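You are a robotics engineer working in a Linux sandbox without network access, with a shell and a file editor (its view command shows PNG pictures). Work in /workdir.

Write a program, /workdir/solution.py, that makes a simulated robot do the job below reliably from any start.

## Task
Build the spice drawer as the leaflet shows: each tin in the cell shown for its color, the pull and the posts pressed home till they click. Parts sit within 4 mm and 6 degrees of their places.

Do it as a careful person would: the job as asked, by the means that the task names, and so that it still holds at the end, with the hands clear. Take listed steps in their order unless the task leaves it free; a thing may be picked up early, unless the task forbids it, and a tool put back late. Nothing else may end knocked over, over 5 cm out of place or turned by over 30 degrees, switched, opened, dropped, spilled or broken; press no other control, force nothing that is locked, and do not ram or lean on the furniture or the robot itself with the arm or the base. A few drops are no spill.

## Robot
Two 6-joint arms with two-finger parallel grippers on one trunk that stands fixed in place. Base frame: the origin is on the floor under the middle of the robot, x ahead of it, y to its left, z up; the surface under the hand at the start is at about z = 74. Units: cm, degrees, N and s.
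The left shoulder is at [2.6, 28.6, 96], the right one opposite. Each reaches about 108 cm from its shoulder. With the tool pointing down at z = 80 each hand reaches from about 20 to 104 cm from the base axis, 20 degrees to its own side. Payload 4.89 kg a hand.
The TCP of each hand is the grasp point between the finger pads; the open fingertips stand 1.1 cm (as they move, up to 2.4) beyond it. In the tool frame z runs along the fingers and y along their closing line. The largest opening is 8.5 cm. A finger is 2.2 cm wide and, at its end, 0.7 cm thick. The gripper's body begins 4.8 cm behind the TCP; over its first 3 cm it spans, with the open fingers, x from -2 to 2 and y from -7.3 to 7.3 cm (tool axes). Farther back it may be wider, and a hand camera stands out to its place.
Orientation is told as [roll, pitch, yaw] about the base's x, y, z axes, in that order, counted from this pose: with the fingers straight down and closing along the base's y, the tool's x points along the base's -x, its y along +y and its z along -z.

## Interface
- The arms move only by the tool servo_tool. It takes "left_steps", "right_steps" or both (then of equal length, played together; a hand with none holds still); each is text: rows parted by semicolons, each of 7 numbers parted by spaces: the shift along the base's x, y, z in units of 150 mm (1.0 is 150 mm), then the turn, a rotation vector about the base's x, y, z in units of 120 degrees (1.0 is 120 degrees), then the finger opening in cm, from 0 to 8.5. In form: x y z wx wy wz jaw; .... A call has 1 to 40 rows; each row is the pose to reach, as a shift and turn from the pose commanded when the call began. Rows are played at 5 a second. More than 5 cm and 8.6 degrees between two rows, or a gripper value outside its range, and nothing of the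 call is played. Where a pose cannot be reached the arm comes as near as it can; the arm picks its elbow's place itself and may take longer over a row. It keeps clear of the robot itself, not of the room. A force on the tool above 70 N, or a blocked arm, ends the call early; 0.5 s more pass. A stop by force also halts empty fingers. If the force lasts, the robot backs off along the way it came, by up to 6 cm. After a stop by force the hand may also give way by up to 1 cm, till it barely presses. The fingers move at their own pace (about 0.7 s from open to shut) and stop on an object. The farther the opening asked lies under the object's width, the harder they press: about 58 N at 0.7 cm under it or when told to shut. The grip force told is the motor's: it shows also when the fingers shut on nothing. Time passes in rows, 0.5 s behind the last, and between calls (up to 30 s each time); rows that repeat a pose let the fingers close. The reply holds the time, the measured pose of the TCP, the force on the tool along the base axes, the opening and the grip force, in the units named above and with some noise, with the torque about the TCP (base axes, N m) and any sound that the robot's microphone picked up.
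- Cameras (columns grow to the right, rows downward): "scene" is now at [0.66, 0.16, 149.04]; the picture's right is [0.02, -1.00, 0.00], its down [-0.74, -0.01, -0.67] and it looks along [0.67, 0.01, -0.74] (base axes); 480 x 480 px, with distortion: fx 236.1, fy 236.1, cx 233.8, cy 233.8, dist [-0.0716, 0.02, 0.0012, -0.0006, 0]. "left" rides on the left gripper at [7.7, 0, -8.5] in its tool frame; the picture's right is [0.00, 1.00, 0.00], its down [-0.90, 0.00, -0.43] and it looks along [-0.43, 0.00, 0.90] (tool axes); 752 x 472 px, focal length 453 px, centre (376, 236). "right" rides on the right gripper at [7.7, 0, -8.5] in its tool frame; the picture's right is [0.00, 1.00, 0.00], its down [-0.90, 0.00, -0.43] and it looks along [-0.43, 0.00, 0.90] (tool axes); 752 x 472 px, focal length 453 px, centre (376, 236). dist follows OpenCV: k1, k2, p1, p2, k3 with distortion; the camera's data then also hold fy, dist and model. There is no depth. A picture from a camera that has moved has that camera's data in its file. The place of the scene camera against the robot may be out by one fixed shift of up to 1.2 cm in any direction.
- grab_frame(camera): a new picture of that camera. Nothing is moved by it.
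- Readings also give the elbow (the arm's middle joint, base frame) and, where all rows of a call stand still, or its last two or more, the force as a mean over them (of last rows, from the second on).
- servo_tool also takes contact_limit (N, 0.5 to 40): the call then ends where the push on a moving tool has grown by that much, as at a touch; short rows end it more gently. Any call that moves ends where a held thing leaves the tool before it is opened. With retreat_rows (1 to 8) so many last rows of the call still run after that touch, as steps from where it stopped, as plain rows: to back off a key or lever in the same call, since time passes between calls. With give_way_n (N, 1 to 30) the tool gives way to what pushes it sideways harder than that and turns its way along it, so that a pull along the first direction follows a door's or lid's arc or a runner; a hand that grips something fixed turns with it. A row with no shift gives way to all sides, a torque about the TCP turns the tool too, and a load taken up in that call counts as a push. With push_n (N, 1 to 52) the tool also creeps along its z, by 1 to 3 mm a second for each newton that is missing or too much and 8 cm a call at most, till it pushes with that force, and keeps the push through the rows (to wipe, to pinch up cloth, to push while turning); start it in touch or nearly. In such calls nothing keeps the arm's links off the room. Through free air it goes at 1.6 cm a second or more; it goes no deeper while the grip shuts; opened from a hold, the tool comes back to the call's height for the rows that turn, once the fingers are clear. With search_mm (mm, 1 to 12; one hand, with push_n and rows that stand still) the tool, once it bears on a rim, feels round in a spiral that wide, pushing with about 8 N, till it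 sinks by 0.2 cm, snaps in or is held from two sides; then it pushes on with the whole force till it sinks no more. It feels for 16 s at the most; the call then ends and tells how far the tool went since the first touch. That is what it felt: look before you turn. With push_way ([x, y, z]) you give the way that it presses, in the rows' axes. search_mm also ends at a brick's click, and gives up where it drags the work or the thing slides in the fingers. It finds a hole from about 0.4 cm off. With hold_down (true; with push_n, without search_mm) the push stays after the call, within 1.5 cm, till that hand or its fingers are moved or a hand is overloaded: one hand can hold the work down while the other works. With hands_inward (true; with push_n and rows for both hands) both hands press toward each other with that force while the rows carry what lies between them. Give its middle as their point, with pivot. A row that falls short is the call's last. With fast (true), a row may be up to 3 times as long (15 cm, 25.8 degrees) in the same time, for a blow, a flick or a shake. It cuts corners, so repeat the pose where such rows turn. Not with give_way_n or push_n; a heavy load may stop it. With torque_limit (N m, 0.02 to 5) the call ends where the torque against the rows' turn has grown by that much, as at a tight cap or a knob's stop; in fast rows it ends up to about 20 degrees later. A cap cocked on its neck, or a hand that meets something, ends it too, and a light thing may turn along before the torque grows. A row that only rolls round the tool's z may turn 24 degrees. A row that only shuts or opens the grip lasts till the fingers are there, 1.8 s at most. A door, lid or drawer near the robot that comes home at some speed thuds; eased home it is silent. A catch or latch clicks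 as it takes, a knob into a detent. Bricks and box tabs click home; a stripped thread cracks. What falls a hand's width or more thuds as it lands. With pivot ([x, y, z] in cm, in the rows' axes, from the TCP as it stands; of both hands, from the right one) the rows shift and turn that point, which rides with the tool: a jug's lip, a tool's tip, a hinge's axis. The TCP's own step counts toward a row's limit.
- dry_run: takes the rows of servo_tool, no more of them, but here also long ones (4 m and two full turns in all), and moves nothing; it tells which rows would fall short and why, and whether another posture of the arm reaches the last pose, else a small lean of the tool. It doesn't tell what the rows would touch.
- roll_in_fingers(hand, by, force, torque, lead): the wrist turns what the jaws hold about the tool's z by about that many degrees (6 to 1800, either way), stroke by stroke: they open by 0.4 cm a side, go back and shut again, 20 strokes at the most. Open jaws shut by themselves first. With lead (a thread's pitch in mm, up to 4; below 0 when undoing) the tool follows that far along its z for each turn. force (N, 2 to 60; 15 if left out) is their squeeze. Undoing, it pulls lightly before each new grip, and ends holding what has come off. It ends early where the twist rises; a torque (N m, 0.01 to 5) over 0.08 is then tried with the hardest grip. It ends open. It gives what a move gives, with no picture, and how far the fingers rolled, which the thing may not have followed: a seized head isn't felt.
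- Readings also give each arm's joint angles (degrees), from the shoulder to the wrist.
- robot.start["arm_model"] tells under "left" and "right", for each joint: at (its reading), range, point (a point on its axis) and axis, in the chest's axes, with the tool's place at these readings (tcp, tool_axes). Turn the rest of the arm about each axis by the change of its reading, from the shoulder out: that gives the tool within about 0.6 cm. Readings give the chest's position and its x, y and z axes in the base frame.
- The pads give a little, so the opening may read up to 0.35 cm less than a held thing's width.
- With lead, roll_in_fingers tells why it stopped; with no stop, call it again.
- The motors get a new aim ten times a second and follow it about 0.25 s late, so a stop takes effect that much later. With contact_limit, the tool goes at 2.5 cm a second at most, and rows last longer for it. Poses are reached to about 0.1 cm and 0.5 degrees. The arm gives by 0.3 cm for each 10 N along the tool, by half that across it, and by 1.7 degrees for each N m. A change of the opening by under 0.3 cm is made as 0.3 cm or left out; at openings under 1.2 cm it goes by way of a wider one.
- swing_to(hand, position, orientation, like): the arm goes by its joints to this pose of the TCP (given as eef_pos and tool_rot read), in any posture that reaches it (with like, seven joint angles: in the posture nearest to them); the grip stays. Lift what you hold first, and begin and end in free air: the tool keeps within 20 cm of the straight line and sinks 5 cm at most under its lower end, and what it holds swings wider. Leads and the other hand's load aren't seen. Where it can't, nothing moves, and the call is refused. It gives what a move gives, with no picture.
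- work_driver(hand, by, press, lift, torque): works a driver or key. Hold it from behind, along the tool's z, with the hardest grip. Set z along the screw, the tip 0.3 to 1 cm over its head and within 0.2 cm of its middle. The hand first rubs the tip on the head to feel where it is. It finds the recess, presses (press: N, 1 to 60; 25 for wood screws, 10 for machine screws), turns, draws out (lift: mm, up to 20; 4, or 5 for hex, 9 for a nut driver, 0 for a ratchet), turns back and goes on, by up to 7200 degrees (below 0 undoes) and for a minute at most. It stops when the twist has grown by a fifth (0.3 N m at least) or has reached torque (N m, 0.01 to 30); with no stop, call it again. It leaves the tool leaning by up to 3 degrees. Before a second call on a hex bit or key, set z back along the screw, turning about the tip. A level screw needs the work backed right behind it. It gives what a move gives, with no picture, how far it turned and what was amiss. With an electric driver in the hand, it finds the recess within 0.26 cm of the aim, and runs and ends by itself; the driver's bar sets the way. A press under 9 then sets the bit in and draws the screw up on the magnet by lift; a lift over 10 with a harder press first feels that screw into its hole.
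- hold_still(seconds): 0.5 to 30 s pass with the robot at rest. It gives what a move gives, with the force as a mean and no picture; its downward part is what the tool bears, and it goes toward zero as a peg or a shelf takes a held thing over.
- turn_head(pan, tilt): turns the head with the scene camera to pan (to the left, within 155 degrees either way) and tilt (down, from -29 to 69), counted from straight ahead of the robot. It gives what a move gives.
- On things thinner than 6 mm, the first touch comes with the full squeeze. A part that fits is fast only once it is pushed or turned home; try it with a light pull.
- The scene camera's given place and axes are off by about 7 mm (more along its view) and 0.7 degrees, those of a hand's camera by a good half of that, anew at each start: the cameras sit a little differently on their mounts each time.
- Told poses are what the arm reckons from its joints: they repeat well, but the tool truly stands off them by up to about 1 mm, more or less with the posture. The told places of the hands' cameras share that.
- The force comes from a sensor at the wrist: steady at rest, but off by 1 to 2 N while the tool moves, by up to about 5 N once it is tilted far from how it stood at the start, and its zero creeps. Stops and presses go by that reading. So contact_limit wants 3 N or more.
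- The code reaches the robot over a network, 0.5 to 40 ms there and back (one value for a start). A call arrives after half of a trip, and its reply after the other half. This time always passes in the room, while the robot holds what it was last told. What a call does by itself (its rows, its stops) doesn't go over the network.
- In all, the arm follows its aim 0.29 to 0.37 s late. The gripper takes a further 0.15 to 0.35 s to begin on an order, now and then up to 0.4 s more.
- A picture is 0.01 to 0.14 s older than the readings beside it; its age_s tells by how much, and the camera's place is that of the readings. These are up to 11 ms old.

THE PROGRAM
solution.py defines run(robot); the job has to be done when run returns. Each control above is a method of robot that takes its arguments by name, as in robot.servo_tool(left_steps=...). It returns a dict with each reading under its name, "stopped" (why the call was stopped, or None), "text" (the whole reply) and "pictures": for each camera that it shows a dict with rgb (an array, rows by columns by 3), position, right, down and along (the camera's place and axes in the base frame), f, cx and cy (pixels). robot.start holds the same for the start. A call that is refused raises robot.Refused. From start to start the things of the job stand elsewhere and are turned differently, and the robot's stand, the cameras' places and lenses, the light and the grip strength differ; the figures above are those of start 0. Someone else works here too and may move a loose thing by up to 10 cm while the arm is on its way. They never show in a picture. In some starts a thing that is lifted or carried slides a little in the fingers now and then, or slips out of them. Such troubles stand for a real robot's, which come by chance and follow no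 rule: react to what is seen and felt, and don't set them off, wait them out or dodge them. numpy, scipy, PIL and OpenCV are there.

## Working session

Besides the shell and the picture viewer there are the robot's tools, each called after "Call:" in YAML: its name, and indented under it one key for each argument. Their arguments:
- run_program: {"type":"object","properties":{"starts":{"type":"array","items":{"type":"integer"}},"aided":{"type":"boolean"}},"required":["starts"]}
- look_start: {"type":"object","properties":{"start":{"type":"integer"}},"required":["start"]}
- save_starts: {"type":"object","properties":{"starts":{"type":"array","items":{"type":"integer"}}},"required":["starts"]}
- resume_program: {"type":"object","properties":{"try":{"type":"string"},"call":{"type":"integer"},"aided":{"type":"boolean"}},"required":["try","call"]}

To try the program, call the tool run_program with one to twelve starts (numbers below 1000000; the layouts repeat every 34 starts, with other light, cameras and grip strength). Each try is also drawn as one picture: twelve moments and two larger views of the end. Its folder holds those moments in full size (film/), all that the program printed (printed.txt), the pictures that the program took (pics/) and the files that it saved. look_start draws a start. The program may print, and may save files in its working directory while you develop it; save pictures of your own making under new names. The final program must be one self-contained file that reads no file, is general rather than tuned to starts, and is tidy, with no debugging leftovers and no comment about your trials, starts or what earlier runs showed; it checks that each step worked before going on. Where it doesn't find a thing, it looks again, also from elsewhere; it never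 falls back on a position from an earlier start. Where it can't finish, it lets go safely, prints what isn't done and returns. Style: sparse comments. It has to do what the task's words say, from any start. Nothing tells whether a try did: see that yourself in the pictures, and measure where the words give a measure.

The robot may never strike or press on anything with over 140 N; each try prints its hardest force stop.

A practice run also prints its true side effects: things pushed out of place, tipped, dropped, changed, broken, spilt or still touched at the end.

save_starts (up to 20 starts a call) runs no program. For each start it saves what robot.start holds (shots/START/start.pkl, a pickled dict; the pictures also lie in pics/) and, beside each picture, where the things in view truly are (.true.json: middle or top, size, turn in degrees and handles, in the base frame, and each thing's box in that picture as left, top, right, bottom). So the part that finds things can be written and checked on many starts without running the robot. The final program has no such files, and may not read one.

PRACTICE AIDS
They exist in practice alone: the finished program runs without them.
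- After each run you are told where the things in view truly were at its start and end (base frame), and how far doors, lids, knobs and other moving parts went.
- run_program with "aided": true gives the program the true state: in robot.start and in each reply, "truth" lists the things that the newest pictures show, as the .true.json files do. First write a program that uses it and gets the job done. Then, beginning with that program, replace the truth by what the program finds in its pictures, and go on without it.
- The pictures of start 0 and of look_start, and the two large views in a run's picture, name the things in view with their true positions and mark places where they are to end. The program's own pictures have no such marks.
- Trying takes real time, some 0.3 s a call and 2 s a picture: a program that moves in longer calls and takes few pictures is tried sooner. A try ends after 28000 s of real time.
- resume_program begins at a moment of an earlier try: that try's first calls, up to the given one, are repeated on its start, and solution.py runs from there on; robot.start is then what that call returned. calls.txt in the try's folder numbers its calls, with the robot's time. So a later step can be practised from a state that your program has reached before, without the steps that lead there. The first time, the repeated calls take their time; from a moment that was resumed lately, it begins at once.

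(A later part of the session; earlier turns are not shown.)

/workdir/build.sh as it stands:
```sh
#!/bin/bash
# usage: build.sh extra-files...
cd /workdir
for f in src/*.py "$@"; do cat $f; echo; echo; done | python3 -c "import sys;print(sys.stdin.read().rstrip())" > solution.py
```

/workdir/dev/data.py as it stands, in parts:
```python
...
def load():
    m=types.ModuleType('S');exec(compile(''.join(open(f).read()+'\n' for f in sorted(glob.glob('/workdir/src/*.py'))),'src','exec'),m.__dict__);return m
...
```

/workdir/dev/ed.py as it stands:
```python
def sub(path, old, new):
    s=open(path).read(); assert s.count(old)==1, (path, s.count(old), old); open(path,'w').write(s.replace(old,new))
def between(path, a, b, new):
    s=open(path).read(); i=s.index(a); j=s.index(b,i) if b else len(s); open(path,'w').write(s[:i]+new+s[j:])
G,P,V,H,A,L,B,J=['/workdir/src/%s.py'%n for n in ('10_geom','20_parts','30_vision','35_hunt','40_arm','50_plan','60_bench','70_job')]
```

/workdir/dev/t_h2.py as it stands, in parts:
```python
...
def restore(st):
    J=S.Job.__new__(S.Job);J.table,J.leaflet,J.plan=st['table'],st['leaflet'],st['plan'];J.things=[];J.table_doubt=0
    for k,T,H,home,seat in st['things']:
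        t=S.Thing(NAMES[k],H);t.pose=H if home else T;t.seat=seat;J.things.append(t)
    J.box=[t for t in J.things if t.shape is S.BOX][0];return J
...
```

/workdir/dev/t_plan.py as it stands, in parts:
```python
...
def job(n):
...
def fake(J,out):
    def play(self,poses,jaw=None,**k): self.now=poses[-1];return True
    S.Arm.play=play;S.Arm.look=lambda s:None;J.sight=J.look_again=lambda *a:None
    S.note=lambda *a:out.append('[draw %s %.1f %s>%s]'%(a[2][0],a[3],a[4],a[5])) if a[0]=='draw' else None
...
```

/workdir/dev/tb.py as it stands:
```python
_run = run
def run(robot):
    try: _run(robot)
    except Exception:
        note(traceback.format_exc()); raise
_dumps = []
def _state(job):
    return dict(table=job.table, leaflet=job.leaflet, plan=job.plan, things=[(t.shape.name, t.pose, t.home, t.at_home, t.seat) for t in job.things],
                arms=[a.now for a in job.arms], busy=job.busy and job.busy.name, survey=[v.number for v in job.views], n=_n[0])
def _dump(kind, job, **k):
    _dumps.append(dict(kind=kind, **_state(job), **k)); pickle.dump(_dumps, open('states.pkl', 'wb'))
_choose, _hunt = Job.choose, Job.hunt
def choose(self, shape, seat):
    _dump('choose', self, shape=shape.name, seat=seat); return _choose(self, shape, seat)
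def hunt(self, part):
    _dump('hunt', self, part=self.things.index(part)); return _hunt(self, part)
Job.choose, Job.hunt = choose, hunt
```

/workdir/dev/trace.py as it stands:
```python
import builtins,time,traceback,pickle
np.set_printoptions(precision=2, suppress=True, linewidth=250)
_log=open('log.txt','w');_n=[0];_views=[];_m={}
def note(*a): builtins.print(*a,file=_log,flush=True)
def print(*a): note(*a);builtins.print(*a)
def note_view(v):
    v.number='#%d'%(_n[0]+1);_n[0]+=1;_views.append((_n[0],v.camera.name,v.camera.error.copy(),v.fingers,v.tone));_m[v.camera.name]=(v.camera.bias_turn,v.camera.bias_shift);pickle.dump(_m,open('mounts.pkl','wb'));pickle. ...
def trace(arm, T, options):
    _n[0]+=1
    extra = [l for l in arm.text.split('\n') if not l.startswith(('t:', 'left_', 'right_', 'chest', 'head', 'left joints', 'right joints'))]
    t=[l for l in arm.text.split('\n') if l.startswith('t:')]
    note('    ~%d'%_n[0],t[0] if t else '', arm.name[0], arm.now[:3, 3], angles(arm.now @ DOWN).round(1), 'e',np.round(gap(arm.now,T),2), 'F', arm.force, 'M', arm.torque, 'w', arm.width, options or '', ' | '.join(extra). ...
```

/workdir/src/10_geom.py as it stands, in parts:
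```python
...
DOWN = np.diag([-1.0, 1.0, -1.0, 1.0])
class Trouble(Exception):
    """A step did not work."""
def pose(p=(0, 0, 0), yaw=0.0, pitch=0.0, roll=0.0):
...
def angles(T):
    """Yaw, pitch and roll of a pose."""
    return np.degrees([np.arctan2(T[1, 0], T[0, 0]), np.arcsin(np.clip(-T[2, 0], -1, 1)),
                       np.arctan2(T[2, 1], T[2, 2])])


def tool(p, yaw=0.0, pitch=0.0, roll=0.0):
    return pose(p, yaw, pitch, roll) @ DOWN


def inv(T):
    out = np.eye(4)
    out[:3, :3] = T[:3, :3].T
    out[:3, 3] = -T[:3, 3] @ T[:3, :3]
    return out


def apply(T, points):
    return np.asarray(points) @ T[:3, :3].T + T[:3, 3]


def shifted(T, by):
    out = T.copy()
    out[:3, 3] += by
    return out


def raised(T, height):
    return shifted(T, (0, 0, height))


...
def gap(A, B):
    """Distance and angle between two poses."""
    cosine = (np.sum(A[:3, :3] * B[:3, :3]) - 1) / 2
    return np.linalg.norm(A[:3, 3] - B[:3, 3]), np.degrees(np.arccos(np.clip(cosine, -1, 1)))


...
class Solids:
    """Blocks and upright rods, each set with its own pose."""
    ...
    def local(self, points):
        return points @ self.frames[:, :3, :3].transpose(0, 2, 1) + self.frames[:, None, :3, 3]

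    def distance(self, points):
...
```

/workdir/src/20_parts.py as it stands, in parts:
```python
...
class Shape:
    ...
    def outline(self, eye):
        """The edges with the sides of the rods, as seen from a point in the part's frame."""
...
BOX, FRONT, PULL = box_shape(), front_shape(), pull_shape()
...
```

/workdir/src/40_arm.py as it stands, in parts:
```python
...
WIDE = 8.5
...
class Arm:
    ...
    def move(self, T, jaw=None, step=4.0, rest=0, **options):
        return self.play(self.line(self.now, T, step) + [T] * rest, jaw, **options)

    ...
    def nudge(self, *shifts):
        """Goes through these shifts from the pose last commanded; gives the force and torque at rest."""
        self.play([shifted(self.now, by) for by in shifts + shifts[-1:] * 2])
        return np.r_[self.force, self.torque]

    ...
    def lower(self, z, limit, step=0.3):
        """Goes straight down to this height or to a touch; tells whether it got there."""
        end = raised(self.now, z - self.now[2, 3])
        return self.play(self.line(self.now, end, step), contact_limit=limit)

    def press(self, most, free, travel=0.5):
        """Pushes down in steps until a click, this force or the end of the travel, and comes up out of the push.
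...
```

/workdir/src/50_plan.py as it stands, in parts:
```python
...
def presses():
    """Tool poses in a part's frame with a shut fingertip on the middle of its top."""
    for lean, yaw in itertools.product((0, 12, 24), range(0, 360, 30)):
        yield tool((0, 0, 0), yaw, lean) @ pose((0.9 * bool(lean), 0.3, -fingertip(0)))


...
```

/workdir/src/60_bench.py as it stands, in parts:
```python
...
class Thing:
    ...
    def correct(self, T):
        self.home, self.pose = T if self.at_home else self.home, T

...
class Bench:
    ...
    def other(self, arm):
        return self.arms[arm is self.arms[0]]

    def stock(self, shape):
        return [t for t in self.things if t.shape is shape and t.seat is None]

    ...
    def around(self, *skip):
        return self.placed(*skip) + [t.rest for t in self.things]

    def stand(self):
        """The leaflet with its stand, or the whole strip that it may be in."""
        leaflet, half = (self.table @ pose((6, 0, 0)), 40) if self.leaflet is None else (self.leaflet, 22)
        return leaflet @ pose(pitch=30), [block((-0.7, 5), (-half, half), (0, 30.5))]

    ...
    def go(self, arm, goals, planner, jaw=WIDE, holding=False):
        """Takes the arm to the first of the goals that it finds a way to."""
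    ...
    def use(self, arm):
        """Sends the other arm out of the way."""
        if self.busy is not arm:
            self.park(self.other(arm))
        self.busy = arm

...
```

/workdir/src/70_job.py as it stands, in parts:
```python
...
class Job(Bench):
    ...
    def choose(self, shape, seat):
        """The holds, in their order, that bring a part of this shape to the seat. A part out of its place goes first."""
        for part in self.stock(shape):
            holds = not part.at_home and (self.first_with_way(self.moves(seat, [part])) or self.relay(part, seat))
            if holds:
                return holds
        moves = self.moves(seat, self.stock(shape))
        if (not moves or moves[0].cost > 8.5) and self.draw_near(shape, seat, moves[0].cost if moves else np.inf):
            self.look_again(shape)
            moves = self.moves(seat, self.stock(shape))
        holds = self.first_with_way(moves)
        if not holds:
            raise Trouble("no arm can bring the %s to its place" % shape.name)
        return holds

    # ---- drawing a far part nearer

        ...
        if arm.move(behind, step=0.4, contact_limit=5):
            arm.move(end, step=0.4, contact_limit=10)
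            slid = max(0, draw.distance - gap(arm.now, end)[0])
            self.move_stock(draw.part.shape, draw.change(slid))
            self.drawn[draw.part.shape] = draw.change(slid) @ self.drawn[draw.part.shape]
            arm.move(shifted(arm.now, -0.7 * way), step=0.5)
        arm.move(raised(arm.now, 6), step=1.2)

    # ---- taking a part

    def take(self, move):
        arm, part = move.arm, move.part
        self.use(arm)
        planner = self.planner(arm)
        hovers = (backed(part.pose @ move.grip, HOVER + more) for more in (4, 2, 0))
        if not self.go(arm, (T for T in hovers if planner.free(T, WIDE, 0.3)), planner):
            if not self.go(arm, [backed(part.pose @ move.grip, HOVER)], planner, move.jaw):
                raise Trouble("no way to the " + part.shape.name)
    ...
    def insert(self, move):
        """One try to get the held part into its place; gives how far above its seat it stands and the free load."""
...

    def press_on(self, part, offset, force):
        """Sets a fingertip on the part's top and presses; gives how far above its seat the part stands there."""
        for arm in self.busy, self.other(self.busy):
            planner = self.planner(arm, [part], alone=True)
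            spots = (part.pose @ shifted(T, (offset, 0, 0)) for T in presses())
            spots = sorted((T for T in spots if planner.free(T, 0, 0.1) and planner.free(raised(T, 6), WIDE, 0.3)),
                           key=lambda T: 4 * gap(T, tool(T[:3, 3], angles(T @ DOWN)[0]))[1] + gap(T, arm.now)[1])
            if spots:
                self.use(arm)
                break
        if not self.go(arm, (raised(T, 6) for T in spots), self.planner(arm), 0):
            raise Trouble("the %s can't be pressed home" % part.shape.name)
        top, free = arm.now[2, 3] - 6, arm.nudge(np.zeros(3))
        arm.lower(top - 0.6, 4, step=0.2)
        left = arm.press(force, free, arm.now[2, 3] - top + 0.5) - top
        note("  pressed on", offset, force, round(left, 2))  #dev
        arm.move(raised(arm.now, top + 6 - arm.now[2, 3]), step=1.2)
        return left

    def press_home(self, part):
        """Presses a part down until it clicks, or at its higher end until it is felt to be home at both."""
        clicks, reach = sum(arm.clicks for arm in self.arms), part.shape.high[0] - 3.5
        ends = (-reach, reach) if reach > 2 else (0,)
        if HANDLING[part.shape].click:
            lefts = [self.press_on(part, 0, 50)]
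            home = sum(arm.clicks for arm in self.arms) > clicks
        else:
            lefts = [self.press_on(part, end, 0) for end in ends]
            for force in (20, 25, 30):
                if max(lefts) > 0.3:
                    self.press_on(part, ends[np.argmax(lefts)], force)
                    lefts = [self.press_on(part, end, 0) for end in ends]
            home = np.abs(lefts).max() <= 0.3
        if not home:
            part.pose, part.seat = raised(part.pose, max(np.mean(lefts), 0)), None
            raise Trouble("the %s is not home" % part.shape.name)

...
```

```bash
cd /workdir && cat > tmp/e5.py <<'EOF'
import sys; sys.path.insert(0,'dev')
from ed import *
between(J, "    def press_on(self, part, offset, force):", "    def press_home(self, part):", '''    def touch(self, part, spot, way=(0, 0, 0)):
        """Sets a shut fingertip on this spot of a part, with room to go that way; gives the arm, the tool's height for
        the spot and the free load, or None."""
        for arm in self.busy, self.other(self.busy):
            planner = self.planner(arm, [part], alone=True)
            poses = [T for T in (shifted(T, spot) for T in presses()) if planner.free(raised(T, 6), WIDE, 0.3)
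                     and all(planner.free(shifted(T, np.multiply(way, k)), 0, 0.1) for k in (0, 0.25, 0.5, 1))]
            poses.sort(key=lambda T: 4 * gap(T, tool(T[:3, 3], angles(T @ DOWN)[0]))[1] + gap(T, arm.now)[1])
            if poses:
                self.use(arm)
                if self.go(arm, (raised(T, 6) for T in poses), self.planner(arm), 0):
                    top, free = arm.now[2, 3] - 6, arm.nudge(np.zeros(3))
                    arm.lower(top - 0.6, 4, step=0.2)
                    return arm, top, free
        return None

    def press_on(self, part, offset, force):
        """Presses on the part's top; gives how far above its seat the part then stands there."""
        touching = self.touch(part, apply(part.pose, (offset, 0, 0)))
        if not touching:
            raise Trouble("the %s can't be pressed home" % part.shape.name)
        arm, top, free = touching
        left = arm.press(force, free, arm.now[2, 3] - top + 0.5) - top
        note("  pressed on", offset, force, round(left, 2))  #dev
        arm.move(raised(arm.now, top + 6 - arm.now[2, 3]), step=1.2)
        return left

''')
sub(J, """        if not holds:
            raise Trouble("no arm can bring the %s to its place" % shape.name)
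        return holds
""", """        if not holds:
            any(self.drag_clear(part) for part in self.stock(shape))
            raise Trouble("no arm can bring the %s to its place" % shape.name)
        return holds
""")
sub(J, "    # ---- taking a part\n", '''    def drag_clear(self, part):
        """Drags a lying part into the open with a fingertip on its back; tells whether it did."""
        shape, others = part.shape, Solids(self.around(part) + [self.stand()])
        points, middle = apply(part.pose, shape.outline((50, 0, 0))[:, 0]), apply(part.pose, shape.middle)
        if part.upright and shape is not PULL:
            return False
        tight, ways = others.distance(points).min(), []
        for length, heading in itertools.product((4, 7, 10, 14, 19), range(0, 360, 15)):
            way = apply(pose(yaw=heading), (length, 0, 0))
            rooms = [others.distance(points + way * k).min() for k in np.linspace(0.05, 1, 20)]
            if min(rooms) > min(tight, 0) - 0.3 and np.all(np.abs(apply(inv(self.table), middle + way)[:2]) < (27, 50)):
                ways.append((0.15 * length + 0.1 * way[0] - min(rooms[-1], 8) - min(np.mean(rooms[:6]), 2), way))
        column = middle + np.outer(np.arange(6, -1, -0.05), (0, 0, 1))
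        spot = column[np.argmax(Solids([(part.pose, [shape.bounds])]).local(column)[0].__abs__().__le__(shape.bounds[3:6]).all(1))]
        for _, way in sorted(ways, key=lambda w: w[0])[:12]:
            touching = self.touch(part, spot, way)
            if touching:
                arm = touching[0]
                start = arm.now
                arm.nudge(np.array([0, 0, -0.2]))
                arm.move(shifted(arm.now, way), step=0.4, contact_limit=15)
                note("  dragged", shape.name, spot, way, (arm.now - start)[:3, 3], arm.force)  #dev
                part.correct(shifted(part.pose, (arm.now - start)[:3, 3] * (1, 1, 0)))
                arm.move(raised(arm.now, 6), step=0.8)
                return True
        return False

    # ---- taking a part
''')
sub(J, """        column = middle + np.outer(np.arange(6, -1, -0.05), (0, 0, 1))
        spot = column[np.argmax(Solids([(part.pose, [shape.bounds])]).local(column)[0].__abs__().__le__(shape.bounds[3:6]).all(1))]
""", """        spot = middle + (0, 0, np.min(shape.bounds[3:6] / np.maximum(np.abs(part.pose[2, :3]), 0.01)))
""")
EOF
python3 tmp/e5.py; cat dev/t_h2.py | head -30; grep -n "def presses" -A5 src/50_plan.py
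```

```text
# benchmark of find_fallen on recorded hunts
from t_plan import *
import re
NAMES={s.name:s for s in [*S.STOCK,S.BOX,S.POST_RACK]}
def restore(st):
    J=S.Job.__new__(S.Job);J.table,J.leaflet,J.plan=st['table'],st['leaflet'],st['plan'];J.things=[];J.table_doubt=0
    for k,T,H,home,seat in st['things']:
        t=S.Thing(NAMES[k],H);t.pose=H if home else T;t.seat=seat;J.things.append(t)
    J.box=[t for t in J.things if t.shape is S.BOX][0];return J
def hunts(run):
    d='/workdir/runs/'+run;V=runviews(d);log=open(d+'/log.txt').read().split('\n');out=[]
    D=[x for x in pickle.load(open(d+'/states.pkl','rb')) if x['kind']=='hunt']
    H=[(list(map(int,re.findall(r'#(\d+)',l))),l) for l in log if l.startswith('hunt ')]
    for k,st in enumerate(D):
        end=D[k+1]['n'] if k+1<len(D) else 1e9
        groups=[g for g,l in H if g and st['n']<g[0]<=end]
        sv=[V[int(x[1:])] for x in st['survey']]
        for v in sv: v.tone=S.table_tone(v,st['table'])
        out.append((st,sv,[[V[i] for i in g] for g in groups]))
    return out
CASES=[('022_start59',0,(94.1,-3.4,77.3)),('022_start66',0,(82.8,-.3,75.5)),('022_start69',0,(92.5,1.5,76.3)),('022_start79',0,(89.3,-.8,77.3)),
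('022_start73',0,(92.8,2.65,77.3)),('022_start59',1,(71.1,31.1,75.3)),('022_start73',1,(72.4,39.4,77.3)),('022_start76',0,(68.4,41.5,77.3)),('022_start76',1,(69.3,45.3,77.3))]
if __name__=='__main__':
  for i in (map(int,sys.argv[1:]) if sys.argv[1:] else range(len(CASES))):
    run,k,true=CASES[i];st,sv,groups=hunts(run)[k];J=restore(st);part=J.things[st['part']];sh=part.shape
    around=J.around(part)+[J.stand()];table=S.raised(J.table,74-J.table[2,3])
    for a in range(min(len(groups),2)):
        views=groups[a]+(groups[a-1] if a else [])
        place=np.r_[S.apply(part.pose,sh.middle)[:2],74];area=S.shifted(table,place-table[:3,3]);t=time.time()
        q,T=S.find_fallen(sh,views+sv,area,[20+sh.high[0]/2]*2,around,[part.pose,part.home])
174:def presses():
175-    """Tool poses in a part's frame with a shut fingertip on the middle of its top."""
176-    for lean, yaw in itertools.product((0, 12, 24), range(0, 360, 30)):
177-        yield tool((0, 0, 0), yaw, lean) @ pose((0.9 * bool(lean), 0.3, -fingertip(0)))
178-
179-
```

```bash
cd /workdir && cat > tmp/e6.py <<'EOF'
import sys; sys.path.insert(0,'dev')
from ed import *
between(J, "    def drag_clear(self, part):", "        for _, way in sorted(ways", '''    def drag_clear(self, part):
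        """Drags a lying part into the open with a fingertip on its back; tells whether it did."""
        shape, others = part.shape, Solids(self.around(part) + [self.stand()])
        points, spot = apply(part.pose, shape.outline((50, 0, 0))[:, 0]), apply(part.pose, shape.middle)
        spot[2] = min(points[:, 2].max(), spot[2] + np.min(shape.bounds[3:6] / np.abs(part.pose[2, :3]).clip(0.01)))
        tight, ways = others.distance(points).min(), []
        if tight > 6 or part.upright and shape is not PULL:
            return False
        for length, heading in itertools.product((4, 7, 10, 14, 19), range(0, 360, 15)):
            way = apply(pose(yaw=heading), (length, 0, 0))
            rooms = [others.distance(points + way * k).min() for k in np.linspace(0.05, 1, 20)]
            if min(rooms) > min(tight, 0) - 0.3 and np.all(np.abs(apply(inv(self.table), spot + way)[:2]) < (27, 50)):
                ways.append((0.15 * length + 0.1 * way[0] - min(rooms[-1], 8) - min(np.mean(rooms[:6]), 2), way))
''')
sub(L, "Tool poses in a part's frame with a shut fingertip on the middle of its top.", "Tool poses with a shut fingertip standing on the origin.")
EOF
python3 tmp/e6.py; cat > tmp/q.py <<'EOF'
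import sys;sys.path.insert(0,'/workdir/dev')
from t_h2 import *
st=[x for x in pickle.load(open('/workdir/runs/025_start107/states.pkl','rb')) if x['kind']=='choose'][-1]
J0=job(107%34);J=restore(st);J.arms=J0.arms;J.drawn=J0.drawn;J.busy=J.arms[1];J.views=[]
for a,T in zip(J.arms,st['arms']): a.now=T
out=[];fake(J,out);S.note=print
S.Arm.nudge=lambda s,*a:np.zeros(6)
t=time.time();p=J.stock(S.PULL)[0];print(p.pose[:3,3],J.drag_clear(p),p.pose[:3,3],time.time()-t)
print([(m.arm.name,m.cost) for m in J.choose(S.PULL,st['seat'])])
EOF
cd dev && python3 ../tmp/q.py; cd ..; ./build.sh dev/trace.py dev/tb.py
```

```text
  dragged pull [83.858 23.187 75.85 ] [9.659 2.588 0.   ] [9.659 2.588 0.   ] [0. 0. 0.]
[83.858 23.187 75.85 ] True [93.517 25.775 75.85 ] 1.3620223999023438
[('left', np.float64(1.8643780848044222))]
```

Call:
run_program:
  starts: [148,146,154,155,156,158,160,161,163,164,166,168]

```text
start 148: the program ran to its end; ended at 839 s after 488 calls; force stops 0; side effects: none; picture: runs/027_start148/film.png
truly, at the start (base frame, cm): spice drawer box middle [69.9, 4.3, 77.1], turned -90.0 degrees; long divider middle [86.6, 5.0, 77.3], turned -82.0 degrees; long divider middle [90.1, 5.6, 77.3], turned -82.0 degrees; short divider middle [69.4, 44.4, 77.3], turned 29.0 degrees; short divider middle [71.2, 41.0, 77.3], turned 29.0 degrees; short divider middle [73.1, 37.7, 77.3], turned 29.0 degrees; slotted drawer front middle [72.0, 26.6, 80.6], turned -84.0 degrees; paprika tin middle [69.7, -18.1, 77.9], turned -151.0 degrees; basil tin middle [66.1, -49.2, 77.9], turned -42.0 degrees; curry tin middle [60.2, -22.3, 77.9], turned 165.0 degrees; salt tin middle [69.3, -27.9, 77.9], turned -94.0 degrees; gallery rail middle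 [76.0, -36.8, 76.1], turned -1.0 degrees; gallery rail middle [75.9, -41.0, 76.1], turned -1.0 degrees; edge pull middle [93.1, 45.4, 74.9], turned 35.0 degrees; rail post middle [84.6, -17.9, 78.1], turned -92.0 degrees; rail post middle [84.4, -22.1, 78.1], turned -92.0 degrees
truly, at the end (base frame, cm): spice drawer box middle [69.9, 4.3, 77.1], turned -90.0 degrees; long divider middle [66.6, 3.8, 77.5], turned -89.0 degrees; long divider middle [73.2, 3.9, 77.5], turned -89.0 degrees; short divider middle [69.8, 10.4, 77.5], turned 0.0 degrees; short divider middle [69.9, 3.8, 77.5], turned 0.0 degrees; short divider middle [70.0, -2.7, 77.5], turned 0.0 degrees; slotted drawer front middle [69.8, 19.3, 80.2], turned -89.0 degrees; paprika tin middle [69.8, 13.7, 78.7], turned -151.0 degrees; basil tin middle [76.4, 7.2, 78.7], turned -42.0 degrees; curry tin middle [63.3, 0.5, 78.7], turned 164.0 degrees; salt tin middle [70.0, -6.1, 78.7], turned -94.0 degrees; gallery rail middle [59.5, 3.8, 84.3], turned -89.0 degrees; gallery rail middle [80.4, 4.0, 84.3], turned 90.0 degrees; edge pull middle [69.8, 20.0, 85.2], turned -89.0 degrees; rail post middle [59.6, -7.2, 81.9], turned -89.0 degrees; rail post middle [59.4, 14.8, 81.9], turned -92.0 degrees
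The spice drawer is built.

start 146: the program ran to its end; ended at 951 s after 526 calls; force stops 0; side effects: none; picture: runs/027_start146/film.png
truly, at the start (base frame, cm): spice drawer box middle [67.2, 3.7, 77.1], turned -94.0 degrees; long divider middle [86.5, 5.8, 77.3], turned -83.0 degrees; long divider middle [90.1, 6.2, 77.3], turned -83.0 degrees; short divider middle [71.4, 44.9, 77.3], turned 24.0 degrees; short divider middle [72.9, 41.4, 77.3], turned 24.0 degrees; short divider middle [74.4, 37.9, 77.3], turned 24.0 degrees; slotted drawer front middle [70.2, 25.8, 80.6], turned -98.0 degrees; paprika tin middle [56.6, -31.0, 77.9], turned -80.0 degrees; basil tin middle [79.6, -18.8, 77.9], turned -162.0 degrees; curry tin middle [67.0, -19.4, 77.9], turned -143.0 degrees; salt tin middle [69.1, -29.2, 77.9], turned -5.0 degrees; gallery rail middle [74.1, -40.2, 76.1], turned -12.0 degrees; gallery rail middle [73.2, -44.3, 76.1], turned -12.0 degrees; edge pull middle [97.7, 27.1, 74.9], turned -152.0 degrees; rail post middle [90.5, -14.6, 78.1], turned -90.0 degrees; rail post middle [90.5, -23.0, 78.1], turned -90.0 degrees
truly, at the end (base frame, cm): spice drawer box middle [67.2, 3.9, 77.1], turned -94.0 degrees; long divider middle [63.9, 3.6, 77.5], turned -94.0 degrees; long divider middle [70.5, 3.2, 77.5], turned -94.0 degrees; short divider middle [66.7, -3.2, 77.5], turned -4.0 degrees; short divider middle [67.2, 3.4, 77.5], turned -4.0 degrees; short divider middle [67.7, 10.0, 77.5], turned -4.0 degrees; slotted drawer front middle [68.2, 18.9, 80.2], turned -94.0 degrees; paprika tin middle [67.9, 13.2, 78.7], turned -84.0 degrees; basil tin middle [74.0, 6.3, 78.7], turned -166.0 degrees; curry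 tin middle [60.4, 0.7, 78.7], turned -147.0 degrees; salt tin middle [66.4, -6.4, 78.7], turned -8.0 degrees; gallery rail middle [56.8, 4.2, 84.3], turned -94.0 degrees; gallery rail middle [77.5, 2.7, 84.3], turned 86.0 degrees; edge pull middle [68.2, 19.7, 85.2], turned -94.0 degrees; rail post middle [76.8, -8.3, 81.9], turned -94.0 degrees; rail post middle [56.0, -6.9, 81.9], turned -97.0 degrees
The spice drawer is built.

start 154: the program ran to its end; ended at 856 s after 497 calls; force stops 0; side effects: none; picture: runs/027_start154/film.png
truly, at the start (base frame, cm): spice drawer box middle [73.0, -0.9, 77.1], turned -92.0 degrees; long divider middle [91.3, -4.2, 77.3], turned -107.0 degrees; long divider middle [94.7, -5.3, 77.3], turned -107.0 degrees; short divider middle [73.5, 39.0, 77.3], turned 25.0 degrees; short divider middle [75.1, 35.6, 77.3], turned 25.0 degrees; short divider middle [76.7, 32.2, 77.3], turned 25.0 degrees; slotted drawer front middle [81.1, 19.8, 80.6], turned -85.0 degrees; paprika tin middle [67.9, -36.9, 77.9], turned -148.0 degrees; basil tin middle [76.7, -22.1, 77.9], turned -99.0 degrees; curry tin middle [66.5, -25.1, 77.9], turned -89.0 degrees; salt tin middle [77.1, -33.3, 77.9], turned -58.0 degrees; gallery rail middle [86.1, -43.3, 76.1], turned 15.0 degrees; gallery rail middle [87.2, -47.4, 76.1], turned 15.0 degrees; edge pull middle [91.9, 46.1, 74.9], turned -170.0 degrees; rail post middle [85.8, -23.4, 78.1], turned -69.0 degrees; rail post middle [87.4, -27.3, 78.1], turned -69.0 degrees
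truly, at the end (base frame, cm): spice drawer box middle [73.0, -1.0, 77.1], turned -92.0 degrees; long divider middle [69.6, -1.4, 77.5], turned -92.0 degrees; long divider middle [76.2, -1.6, 77.5], turned -92.0 degrees; short divider middle [73.2, 5.1, 77.5], turned -2.0 degrees; short divider middle [72.7, -8.2, 77.5], turned -2.0 degrees; short divider middle [73.0, -1.6, 77.5], turned -2.0 degrees; slotted drawer front middle [73.4, 13.9, 80.2], turned -92.0 degrees; paprika tin middle [73.2, 8.3, 78.7], turned -150.0 degrees; basil tin middle [79.5, 1.7, 78.7], turned -101.0 degrees; curry tin middle [66.0, -4.4, 78.7], turned -91.0 degrees; salt tin middle [72.5, -11.5, 78.7], turned -60.0 degrees; gallery rail middle [62.6, -1.1, 84.3], turned 88.0 degrees; gallery rail middle [83.3, -1.9, 84.3], turned 88.0 degrees; edge pull middle [73.5, 14.7, 85.2], turned -92.0 degrees; rail post middle [82.9, -12.9, 81.9], turned -62.0 degrees; rail post middle [83.7, 9.1, 81.9], turned -64.0 degrees
The spice drawer is built.

start 155: the program ran to its end; ended at 211 s after 117 calls; force stops 0; side effects: none; picture: runs/027_start155/film.png
truly, at the start (base frame, cm): spice drawer box middle [53.3, -42.9, 77.1], turned -136.0 degrees; long divider middle [66.8, -54.3, 77.3], turned -142.0 degrees; long divider middle [69.0, -57.1, 77.3], turned -142.0 degrees; short divider middle [85.5, -15.8, 77.3], turned -16.0 degrees; short divider middle [84.5, -19.4, 77.3], turned -16.0 degrees; short divider middle [83.4, -23.1, 77.3], turned -16.0 degrees; slotted drawer front middle [70.5, -27.3, 80.6], turned -125.0 degrees; paprika tin middle [26.5, -60.8, 77.9], turned -165.0 degrees; curry tin middle [35.3, -55.9, 77.9], turned -131.0 degrees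; salt tin middle [57.1, -82.3, 77.9], turned -145.0 degrees; edge pull middle [97.2, -39.3, 74.9], turned 167.0 degrees; rail post middle [47.0, -63.8, 78.1], turned -115.0 degrees; rail post middle [45.2, -67.6, 78.1], turned -115.0 degrees; rail post middle [43.4, -71.4, 78.1], turned -115.0 degrees; rail post middle [41.6, -75.2, 78.1], turned -115.0 degrees; slotted rest middle [70.5, -27.3, 75.2], turned -35.0 degrees
truly, at the end (base frame, cm): spice drawer box middle [53.3, -42.9, 77.1], turned -136.0 degrees; long divider middle [66.8, -54.3, 77.3], turned -142.0 degrees; long divider middle [69.0, -57.1, 77.3], turned -142.0 degrees; short divider middle [85.5, -15.8, 77.3], turned -16.0 degrees; short divider middle [84.5, -19.4, 77.3], turned -16.0 degrees; short divider middle [83.4, -23.1, 77.3], turned -16.0 degrees; slotted drawer front middle [70.5, -27.3, 80.6], turned -125.0 degrees; paprika tin middle [26.5, -60.8, 77.9], turned -165.0 degrees; basil tin middle [23.5, -85.3, 77.9], turned 95.0 degrees; curry tin middle [35.3, -55.9, 77.9], turned -131.0 degrees; salt tin middle [57.1, -82.3, 77.9], turned -145.0 degrees; gallery rail middle [33.2, -78.3, 76.1], turned -44.0 degrees; gallery rail middle [30.3, -81.3, 76.1], turned -44.0 degrees; edge pull middle [97.2, -39.3, 74.9], turned 167.0 degrees; rail post middle [47.0, -63.8, 78.1], turned -115.0 degrees; rail post middle [45.2, -67.6, 78.1], turned -115.0 degrees
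Stopped: the long divider was not found. Not fitted: front, blue tin, yellow tin, green tin, red tin, short divider, short divider, short divider, long divider, long divider, post, post, post, post, rail, rail, pull.

start 156: the program ran to its end; ended at 990 s after 533 calls; force stops 0; side effects: none; picture: runs/027_start156/film.png
truly, at the start (base frame, cm): spice drawer box middle [72.0, -3.2, 77.1], turned -89.0 degrees; long divider middle [89.6, 0.4, 77.3], turned -93.0 degrees; long divider middle [93.2, 0.3, 77.3], turned -93.0 degrees; short divider middle [72.8, 39.4, 77.3], turned 25.0 degrees; short divider middle [74.5, 35.9, 77.3], turned 25.0 degrees; short divider middle [76.1, 32.5, 77.3], turned 25.0 degrees; slotted drawer front middle [77.7, 19.6, 80.6], turned -98.0 degrees; paprika tin middle [71.2, -44.9, 77.9], turned -102.0 degrees; basil tin middle [79.3, -27.0, 77.9], turned -94.0 degrees; curry tin middle [67.0, -25.3, 77.9], turned -89.0 degrees; salt tin middle [67.6, -34.3, 77.9], turned 142.0 degrees; gallery rail middle [91.7, -42.6, 76.1], turned -5.0 degrees; gallery rail middle [91.3, -46.8, 76.1], turned -5.0 degrees; edge pull middle [94.9, 45.0, 74.9], turned 68.0 degrees; rail post middle [94.0, -25.3, 78.1], turned -82.0 degrees; rail post middle [94.6, -29.5, 78.1], turned -82.0 degrees
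truly, at the end (base frame, cm): spice drawer box middle [72.1, -3.1, 77.1], turned -89.0 degrees; long divider middle [68.8, -3.7, 77.5], turned -89.0 degrees; long divider middle [75.4, -3.6, 77.5], turned -89.0 degrees; short divider middle [72.0, 2.9, 77.5], turned 1.0 degrees; short divider middle [72.1, -3.6, 77.5], turned 1.0 degrees; short divider middle [72.2, -10.3, 77.5], turned 1.0 degrees; slotted drawer front middle [71.9, 11.8, 80.2], turned -89.0 degrees; paprika tin middle [72.1, 6.2, 78.7], turned -103.0 degrees; basil tin middle [78.6, -0.2, 78.7], turned -95.0 degrees; curry tin middle [65.6, -7.0, 78.7], turned 11.0 degrees; salt tin middle [72.2, -13.6, 78.7], turned 141.0 degrees; gallery rail middle [82.4, -3.5, 84.3], turned 91.0 degrees; gallery rail middle [61.7, -3.7, 84.3], turned -89.0 degrees; edge pull middle [71.9, 12.5, 85.2], turned -89.0 degrees; rail post middle [61.8, -14.8, 81.9], turned -90.0 degrees
The spice drawer is built.

start 158: the program ran to its end; ended at 924 s after 540 calls; force stops 0; side effects: none; picture: runs/027_start158/film.png
truly, at the start (base frame, cm): spice drawer box middle [68.6, -1.0, 77.1], turned 97.0 degrees; long divider middle [85.9, 2.4, 77.3], turned -87.0 degrees; long divider middle [89.5, 2.6, 77.3], turned -87.0 degrees; short divider middle [68.1, 37.4, 77.3], turned -7.0 degrees; short divider middle [67.6, 33.6, 77.3], turned -7.0 degrees; short divider middle [67.1, 29.9, 77.3], turned -7.0 degrees; slotted drawer front middle [72.3, 21.3, 80.6], turned -88.0 degrees; paprika tin middle [67.1, -34.8, 77.9], turned -62.0 degrees; basil tin middle [74.5, -23.6, 77.9], turned 14.0 degrees; curry tin middle [58.2, -22.5, 77.9], turned 91.0 degrees; salt tin middle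 [96.7, -28.4, 77.9], turned -121.0 degrees; gallery rail middle [69.1, -46.3, 76.1], turned 4.0 degrees; gallery rail middle [69.4, -50.5, 76.1], turned 4.0 degrees; edge pull middle [76.3, 45.8, 74.9], turned 101.0 degrees; rail post middle [85.6, -24.8, 78.1], turned -96.0 degrees; rail post middle [85.2, -29.0, 78.1], turned -96.0 degrees
truly, at the end (base frame, cm): spice drawer box middle [68.6, -1.0, 77.1], turned 97.0 degrees; long divider middle [71.8, -0.1, 77.5], turned -83.0 degrees; long divider middle [65.3, -0.9, 77.5], turned -83.0 degrees; short divider middle [69.3, -7.0, 77.5], turned 7.0 degrees; short divider middle [68.5, -0.5, 77.5], turned 7.0 degrees; short divider middle [67.8, 6.1, 77.5], turned 7.0 degrees; slotted drawer front middle [70.4, -15.9, 80.2], turned 97.0 degrees; paprika tin middle [69.7, -10.2, 78.7], turned -74.0 degrees; basil tin middle [62.4, -4.5, 78.7], turned 21.0 degrees; curry tin middle [74.6, 3.6, 78.7], turned 85.0 degrees; salt tin middle [67.4, 9.3, 78.7], turned -98.0 degrees; gallery rail middle [78.9, 0.8, 84.3], turned 97.0 degrees; gallery rail middle [58.3, -1.7, 84.3], turned -83.0 degrees; edge pull middle [70.5, -16.7, 85.2], turned 97.0 degrees; rail post middle [56.9, 9.2, 81.9], turned -96.0 degrees; rail post middle [59.5, -12.6, 81.9], turned -98.0 degrees
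The spice drawer is built.

start 160: the program ran to its end; ended at 866 s after 509 calls; force stops 0; side effects: none; picture: runs/027_start160/film.png
truly, at the start (base frame, cm): spice drawer box middle [68.8, -1.8, 77.1], turned 2.0 degrees; long divider middle [88.5, 6.6, 77.3], turned -94.0 degrees; long divider middle [92.1, 6.3, 77.3], turned -94.0 degrees; short divider middle [68.7, 42.8, 77.3], turned 5.0 degrees; short divider middle [69.1, 39.0, 77.3], turned 5.0 degrees; short divider middle [69.4, 35.2, 77.3], turned 5.0 degrees; slotted drawer front middle [80.2, 26.9, 80.6], turned -87.0 degrees; paprika tin middle [56.8, -36.5, 77.9], turned -134.0 degrees; basil tin middle [73.4, -20.3, 77.9], turned -99.0 degrees; curry tin middle [63.8, -20.2, 77.9], turned -87.0 degrees; salt tin middle [67.5, -28.7, 77.9], turned 111.0 degrees; gallery rail middle [81.1, -40.3, 76.1], turned 18.0 degrees; gallery rail middle [82.3, -44.3, 76.1], turned 18.0 degrees; edge pull middle [88.4, 37.4, 74.9], turned 142.0 degrees; rail post middle [81.1, -18.3, 78.1], turned -73.0 degrees; rail post middle [82.4, -22.3, 78.1], turned -73.0 degrees
truly, at the end (base frame, cm): spice drawer box middle [68.8, -1.8, 77.1], turned 2.0 degrees; long divider middle [69.4, -5.1, 77.5], turned -178.0 degrees; long divider middle [69.2, 1.5, 77.5], turned -178.0 degrees; short divider middle [69.3, -1.8, 77.5], turned 92.0 degrees; short divider middle [62.7, -1.9, 77.5], turned 92.0 degrees; short divider middle [75.9, -1.6, 77.5], turned 92.0 degrees; slotted drawer front middle [53.8, -2.2, 80.2], turned 2.0 degrees; paprika tin middle [59.4, -2.1, 78.7], turned -132.0 degrees; basil tin middle [65.7, 4.7, 78.7], turned -94.0 degrees; curry tin middle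 [72.8, -8.3, 78.7], turned -86.0 degrees; salt tin middle [79.1, -1.5, 78.7], turned 112.0 degrees; gallery rail middle [69.6, -12.2, 84.3], turned 2.0 degrees; gallery rail middle [68.9, 8.6, 84.3], turned -178.0 degrees; edge pull middle [53.0, -2.3, 85.2], turned 2.0 degrees; rail post middle [58.6, -12.5, 81.9], turned -73.0 degrees; slotted rest middle [69.1, 39.0, 75.2], turned 5.0 degrees
The spice drawer is built.

start 161: the program ran to its end; ended at 890 s after 522 calls; force stops 0; side effects: none; picture: runs/027_start161/film.png
truly, at the start (base frame, cm): spice drawer box middle [69.9, 6.4, 77.1], turned -90.0 degrees; long divider middle [90.6, -3.1, 77.3], turned -88.0 degrees; long divider middle [94.2, -3.0, 77.3], turned -88.0 degrees; short divider middle [73.7, 44.1, 77.3], turned -7.0 degrees; short divider middle [73.2, 40.4, 77.3], turned -7.0 degrees; short divider middle [72.8, 36.6, 77.3], turned -7.0 degrees; slotted drawer front middle [72.3, 25.9, 80.6], turned -88.0 degrees; paprika tin middle [64.0, -28.8, 77.9], turned 79.0 degrees; basil tin middle [82.8, -50.0, 77.9], turned -71.0 degrees; curry tin middle [65.8, -19.0, 77.9], turned 83.0 degrees; salt tin middle [90.1, -35.5, 77.9], turned -148.0 degrees; gallery rail middle [69.6, -37.3, 76.1], turned -6.0 degrees; gallery rail middle [69.2, -41.4, 76.1], turned -6.0 degrees; edge pull middle [90.8, 29.6, 74.9], turned -162.0 degrees; rail post middle [81.4, -16.8, 78.1], turned -100.0 degrees; rail post middle [80.6, -21.0, 78.1], turned -100.0 degrees
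truly, at the end (base frame, cm): spice drawer box middle [70.3, 6.6, 77.1], turned -89.0 degrees; long divider middle [67.0, 6.0, 77.5], turned -89.0 degrees; long divider middle [73.6, 6.1, 77.5], turned -89.0 degrees; short divider middle [70.2, 12.7, 77.5], turned 1.0 degrees; short divider middle [70.4, -0.6, 77.5], turned 1.0 degrees; short divider middle [70.3, 6.0, 77.5], turned 1.0 degrees; slotted drawer front middle [70.1, 21.6, 80.2], turned -89.0 degrees; paprika tin middle [70.2, 16.0, 78.7], turned 79.0 degrees; basil tin middle [76.8, 9.4, 78.7], turned -25.0 degrees; curry tin middle [63.6, 2.8, 78.7], turned 84.0 degrees; salt tin middle [70.4, -3.9, 78.7], turned -148.0 degrees; gallery rail middle [59.8, 5.9, 84.3], turned -89.0 degrees; gallery rail middle [80.7, 6.2, 84.3], turned 91.0 degrees; edge pull middle [70.1, 22.4, 85.2], turned -90.0 degrees; rail post middle [80.6, 17.2, 81.9], turned -105.0 degrees; rail post middle [60.0, -5.0, 81.9], turned -104.0 degrees
The spice drawer is built.

start 163: the program ran to its end; ended at 1056 s after 565 calls; force stops 0; side effects: none; picture: runs/027_start163/film.png
truly, at the start (base frame, cm): spice drawer box middle [71.9, 4.4, 77.1], turned 89.0 degrees; long divider middle [87.9, 2.0, 77.3], turned -90.0 degrees; long divider middle [91.5, 2.0, 77.3], turned -90.0 degrees; short divider middle [71.5, 44.4, 77.3], turned -18.0 degrees; short divider middle [70.3, 40.8, 77.3], turned -18.0 degrees; short divider middle [69.2, 37.1, 77.3], turned -18.0 degrees; slotted drawer front middle [77.0, 25.8, 80.6], turned -88.0 degrees; paprika tin middle [60.4, -29.5, 77.9], turned -9.0 degrees; basil tin middle [68.7, -17.9, 77.9], turned 119.0 degrees; curry tin middle [59.2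, -18.6, 77.9], turned -114.0 degrees; salt tin middle [77.2, -28.9, 77.9], turned -68.0 degrees; gallery rail middle [72.3, -38.2, 76.1], turned 12.0 degrees; gallery rail middle [73.2, -42.3, 76.1], turned 12.0 degrees; edge pull middle [92.8, 43.0, 74.9], turned -87.0 degrees; rail post middle [90.4, -17.1, 78.1], turned -114.0 degrees; rail post middle [88.7, -20.9, 78.1], turned -114.0 degrees
truly, at the end (base frame, cm): spice drawer box middle [71.9, 4.4, 77.1], turned 89.0 degrees; long divider middle [75.2, 4.8, 77.5], turned -91.0 degrees; long divider middle [68.6, 5.0, 77.5], turned -91.0 degrees; short divider middle [71.8, -1.7, 77.5], turned -1.0 degrees; short divider middle [72.1, 11.5, 77.5], turned -2.0 degrees; short divider middle [72.0, 4.9, 77.5], turned -1.0 degrees; slotted drawer front middle [71.5, -10.6, 80.2], turned 89.0 degrees; paprika tin middle [71.7, -5.0, 78.7], turned -11.0 degrees; basil tin middle [65.3, 1.8, 78.7], turned 116.0 degrees; curry tin middle [78.7, 8.1, 78.7], turned -117.0 degrees; salt tin middle [72.2, 14.8, 78.7], turned -66.0 degrees; gallery rail middle [82.3, 4.7, 84.3], turned 89.0 degrees; gallery rail middle [61.5, 5.2, 84.3], turned 88.0 degrees; edge pull middle [71.5, -11.3, 85.2], turned 88.0 degrees; slotted rest middle [70.1, 40.1, 75.2], turned -18.0 degrees
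The spice drawer is built.

start 164: the program ran to its end; ended at 848 s after 485 calls; force stops 0; side effects: none; picture: runs/027_start164/film.png
truly, at the start (base frame, cm): spice drawer box middle [72.4, -7.9, 77.1], turned -79.0 degrees; long divider middle [92.4, -6.0, 77.3], turned -99.0 degrees; long divider middle [96.0, -6.5, 77.3], turned -99.0 degrees; short divider middle [72.0, 33.0, 77.3], turned 11.0 degrees; short divider middle [72.7, 29.3, 77.3], turned 11.0 degrees; short divider middle [73.5, 25.6, 77.3], turned 11.0 degrees; slotted drawer front middle [78.8, 14.7, 80.6], turned -91.0 degrees; paprika tin middle [78.1, -29.8, 77.9], turned 93.0 degrees; basil tin middle [99.7, -40.9, 77.9], turned 167.0 degrees; curry tin middle [66.3, -36.8, 77.9], turned 158.0 degrees; salt tin middle [77.7, -39.7, 77.9], turned -57.0 degrees; gallery rail middle [83.3, -50.5, 76.1], turned 13.0 degrees; gallery rail middle [84.3, -54.6, 76.1], turned 13.0 degrees; edge pull middle [89.1, 34.9, 74.9], turned 173.0 degrees; rail post middle [86.5, -28.6, 78.1], turned -80.0 degrees; rail post middle [87.3, -32.7, 78.1], turned -80.0 degrees
truly, at the end (base frame, cm): spice drawer box middle [72.4, -7.9, 77.1], turned -79.0 degrees; long divider middle [69.3, -9.0, 77.5], turned -79.0 degrees; long divider middle [75.8, -7.8, 77.5], turned -79.0 degrees; short divider middle [73.8, -14.9, 77.5], turned 11.0 degrees; short divider middle [72.6, -8.4, 77.5], turned 11.0 degrees; short divider middle [71.3, -1.9, 77.5], turned 10.0 degrees; slotted drawer front middle [69.6, 6.8, 80.2], turned -79.0 degrees; paprika tin middle [70.8, 1.3, 78.7], turned 88.0 degrees; basil tin middle [78.4, -3.9, 78.7], turned 163.0 degrees; curry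 tin middle [66.7, -13.0, 78.7], turned 154.0 degrees; salt tin middle [74.4, -18.2, 78.7], turned -61.0 degrees; gallery rail middle [62.3, -10.4, 84.3], turned 100.0 degrees; gallery rail middle [82.8, -6.4, 84.3], turned 101.0 degrees; edge pull middle [69.5, 7.6, 85.2], turned -79.0 degrees; rail post middle [80.7, 4.3, 81.9], turned -79.0 degrees; rail post middle [64.3, -21.1, 81.9], turned -80.0 degrees
The spice drawer is built.

start 166: the program ran to its end; ended at 837 s after 480 calls; force stops 0; side effects: none; picture: runs/027_start166/film.png
truly, at the start (base frame, cm): spice drawer box middle [71.9, -1.3, 77.1], turned -89.0 degrees; long divider middle [90.4, -2.4, 77.3], turned -94.0 degrees; long divider middle [93.9, -2.7, 77.3], turned -94.0 degrees; short divider middle [73.2, 40.7, 77.3], turned -9.0 degrees; short divider middle [72.6, 37.0, 77.3], turned -9.0 degrees; short divider middle [72.1, 33.2, 77.3], turned -9.0 degrees; slotted drawer front middle [68.7, 21.4, 80.6], turned -92.0 degrees; paprika tin middle [90.6, -53.4, 77.9], turned -178.0 degrees; basil tin middle [65.0, -34.1, 77.9], turned -100.0 degrees; curry tin middle [58.8, -25.2, 77.9], turned 102.0 degrees; salt tin middle [93.9, -31.8, 77.9], turned -20.0 degrees; gallery rail middle [75.5, -41.3, 76.1], turned 0.0 degrees; gallery rail middle [75.5, -45.5, 76.1], turned 0.0 degrees; edge pull middle [92.0, 36.9, 74.9], turned -84.0 degrees; rail post middle [83.5, -23.2, 78.1], turned -90.0 degrees; rail post middle [83.5, -27.4, 78.1], turned -90.0 degrees
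truly, at the end (base frame, cm): spice drawer box middle [71.9, -1.3, 77.1], turned -89.0 degrees; long divider middle [68.6, -1.8, 77.5], turned -89.0 degrees; long divider middle [75.2, -1.7, 77.5], turned -89.0 degrees; short divider middle [71.8, 4.8, 77.5], turned 1.0 degrees; short divider middle [71.9, -1.8, 77.5], turned 1.0 degrees; short divider middle [72.0, -8.4, 77.5], turned 1.0 degrees; slotted drawer front middle [71.8, 13.7, 80.2], turned -89.0 degrees; paprika tin middle [71.9, 8.1, 78.7], turned 32.0 degrees; basil tin middle [78.5, 1.7, 78.7], turned -100.0 degrees; curry tin middle [65.4, -5.1, 78.7], turned 101.0 degrees; salt tin middle [72.0, -11.6, 78.7], turned -21.0 degrees; gallery rail middle [82.3, -1.7, 84.3], turned 91.0 degrees; gallery rail middle [61.6, -1.9, 84.3], turned -89.0 degrees; edge pull middle [71.8, 14.4, 85.2], turned -89.0 degrees; rail post middle [82.5, -12.7, 81.9], turned -89.0 degrees; rail post middle [82.2, 9.3, 81.9], turned -89.0 degrees
The spice drawer is built.

start 168: the program ran to its end; ended at 1087 s after 588 calls; force stops 0; side effects: none; picture: runs/027_start168/film.png
truly, at the start (base frame, cm): spice drawer box middle [68.7, 4.9, 77.1], turned -90.0 degrees; long divider middle [86.7, -1.3, 77.3], turned -88.0 degrees; long divider middle [90.3, -1.1, 77.3], turned -88.0 degrees; short divider middle [77.0, 44.1, 77.3], turned -19.0 degrees; short divider middle [75.7, 40.5, 77.3], turned -19.0 degrees; short divider middle [74.5, 36.9, 77.3], turned -19.0 degrees; slotted drawer front middle [74.0, 27.2, 80.6], turned -90.0 degrees; paprika tin middle [71.3, -48.0, 77.9], turned -136.0 degrees; basil tin middle [71.9, -23.7, 77.9], turned -84.0 degrees; curry tin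 middle [63.5, -18.7, 77.9], turned -84.0 degrees; salt tin middle [62.4, -27.8, 77.9], turned -143.0 degrees; gallery rail middle [75.1, -36.1, 76.1], turned -2.0 degrees; gallery rail middle [75.0, -40.3, 76.1], turned -2.0 degrees; edge pull middle [95.7, 29.7, 74.9], turned 148.0 degrees; rail post middle [81.5, -14.4, 78.1], turned -89.0 degrees; rail post middle [81.6, -18.6, 78.1], turned -89.0 degrees
truly, at the end (base frame, cm): spice drawer box middle [68.7, 4.9, 77.1], turned -90.0 degrees; long divider middle [65.4, 4.4, 77.5], turned -90.0 degrees; long divider middle [72.0, 4.4, 77.5], turned -90.0 degrees; short divider middle [68.8, 11.0, 77.5], turned 0.0 degrees; short divider middle [68.7, -2.2, 77.5], turned 0.0 degrees; short divider middle [68.7, 4.4, 77.5], turned 0.0 degrees; slotted drawer front middle [68.8, 19.9, 80.2], turned -90.0 degrees; paprika tin middle [68.7, 14.3, 78.7], turned 116.0 degrees; basil tin middle [75.3, 7.7, 78.7], turned -84.0 degrees; curry tin middle [62.1, 1.3, 78.7], turned -85.0 degrees; salt tin middle [68.6, -5.6, 78.7], turned -143.0 degrees; gallery rail middle [58.3, 4.5, 84.3], turned -90.0 degrees; gallery rail middle [79.1, 4.4, 84.3], turned 90.0 degrees; edge pull middle [68.8, 20.7, 85.2], turned -90.0 degrees; rail post middle [79.0, -6.7, 81.9], turned -90.0 degrees; rail post middle [79.1, 15.3, 81.9], turned -90.0 degrees
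The spice drawer is built.
```

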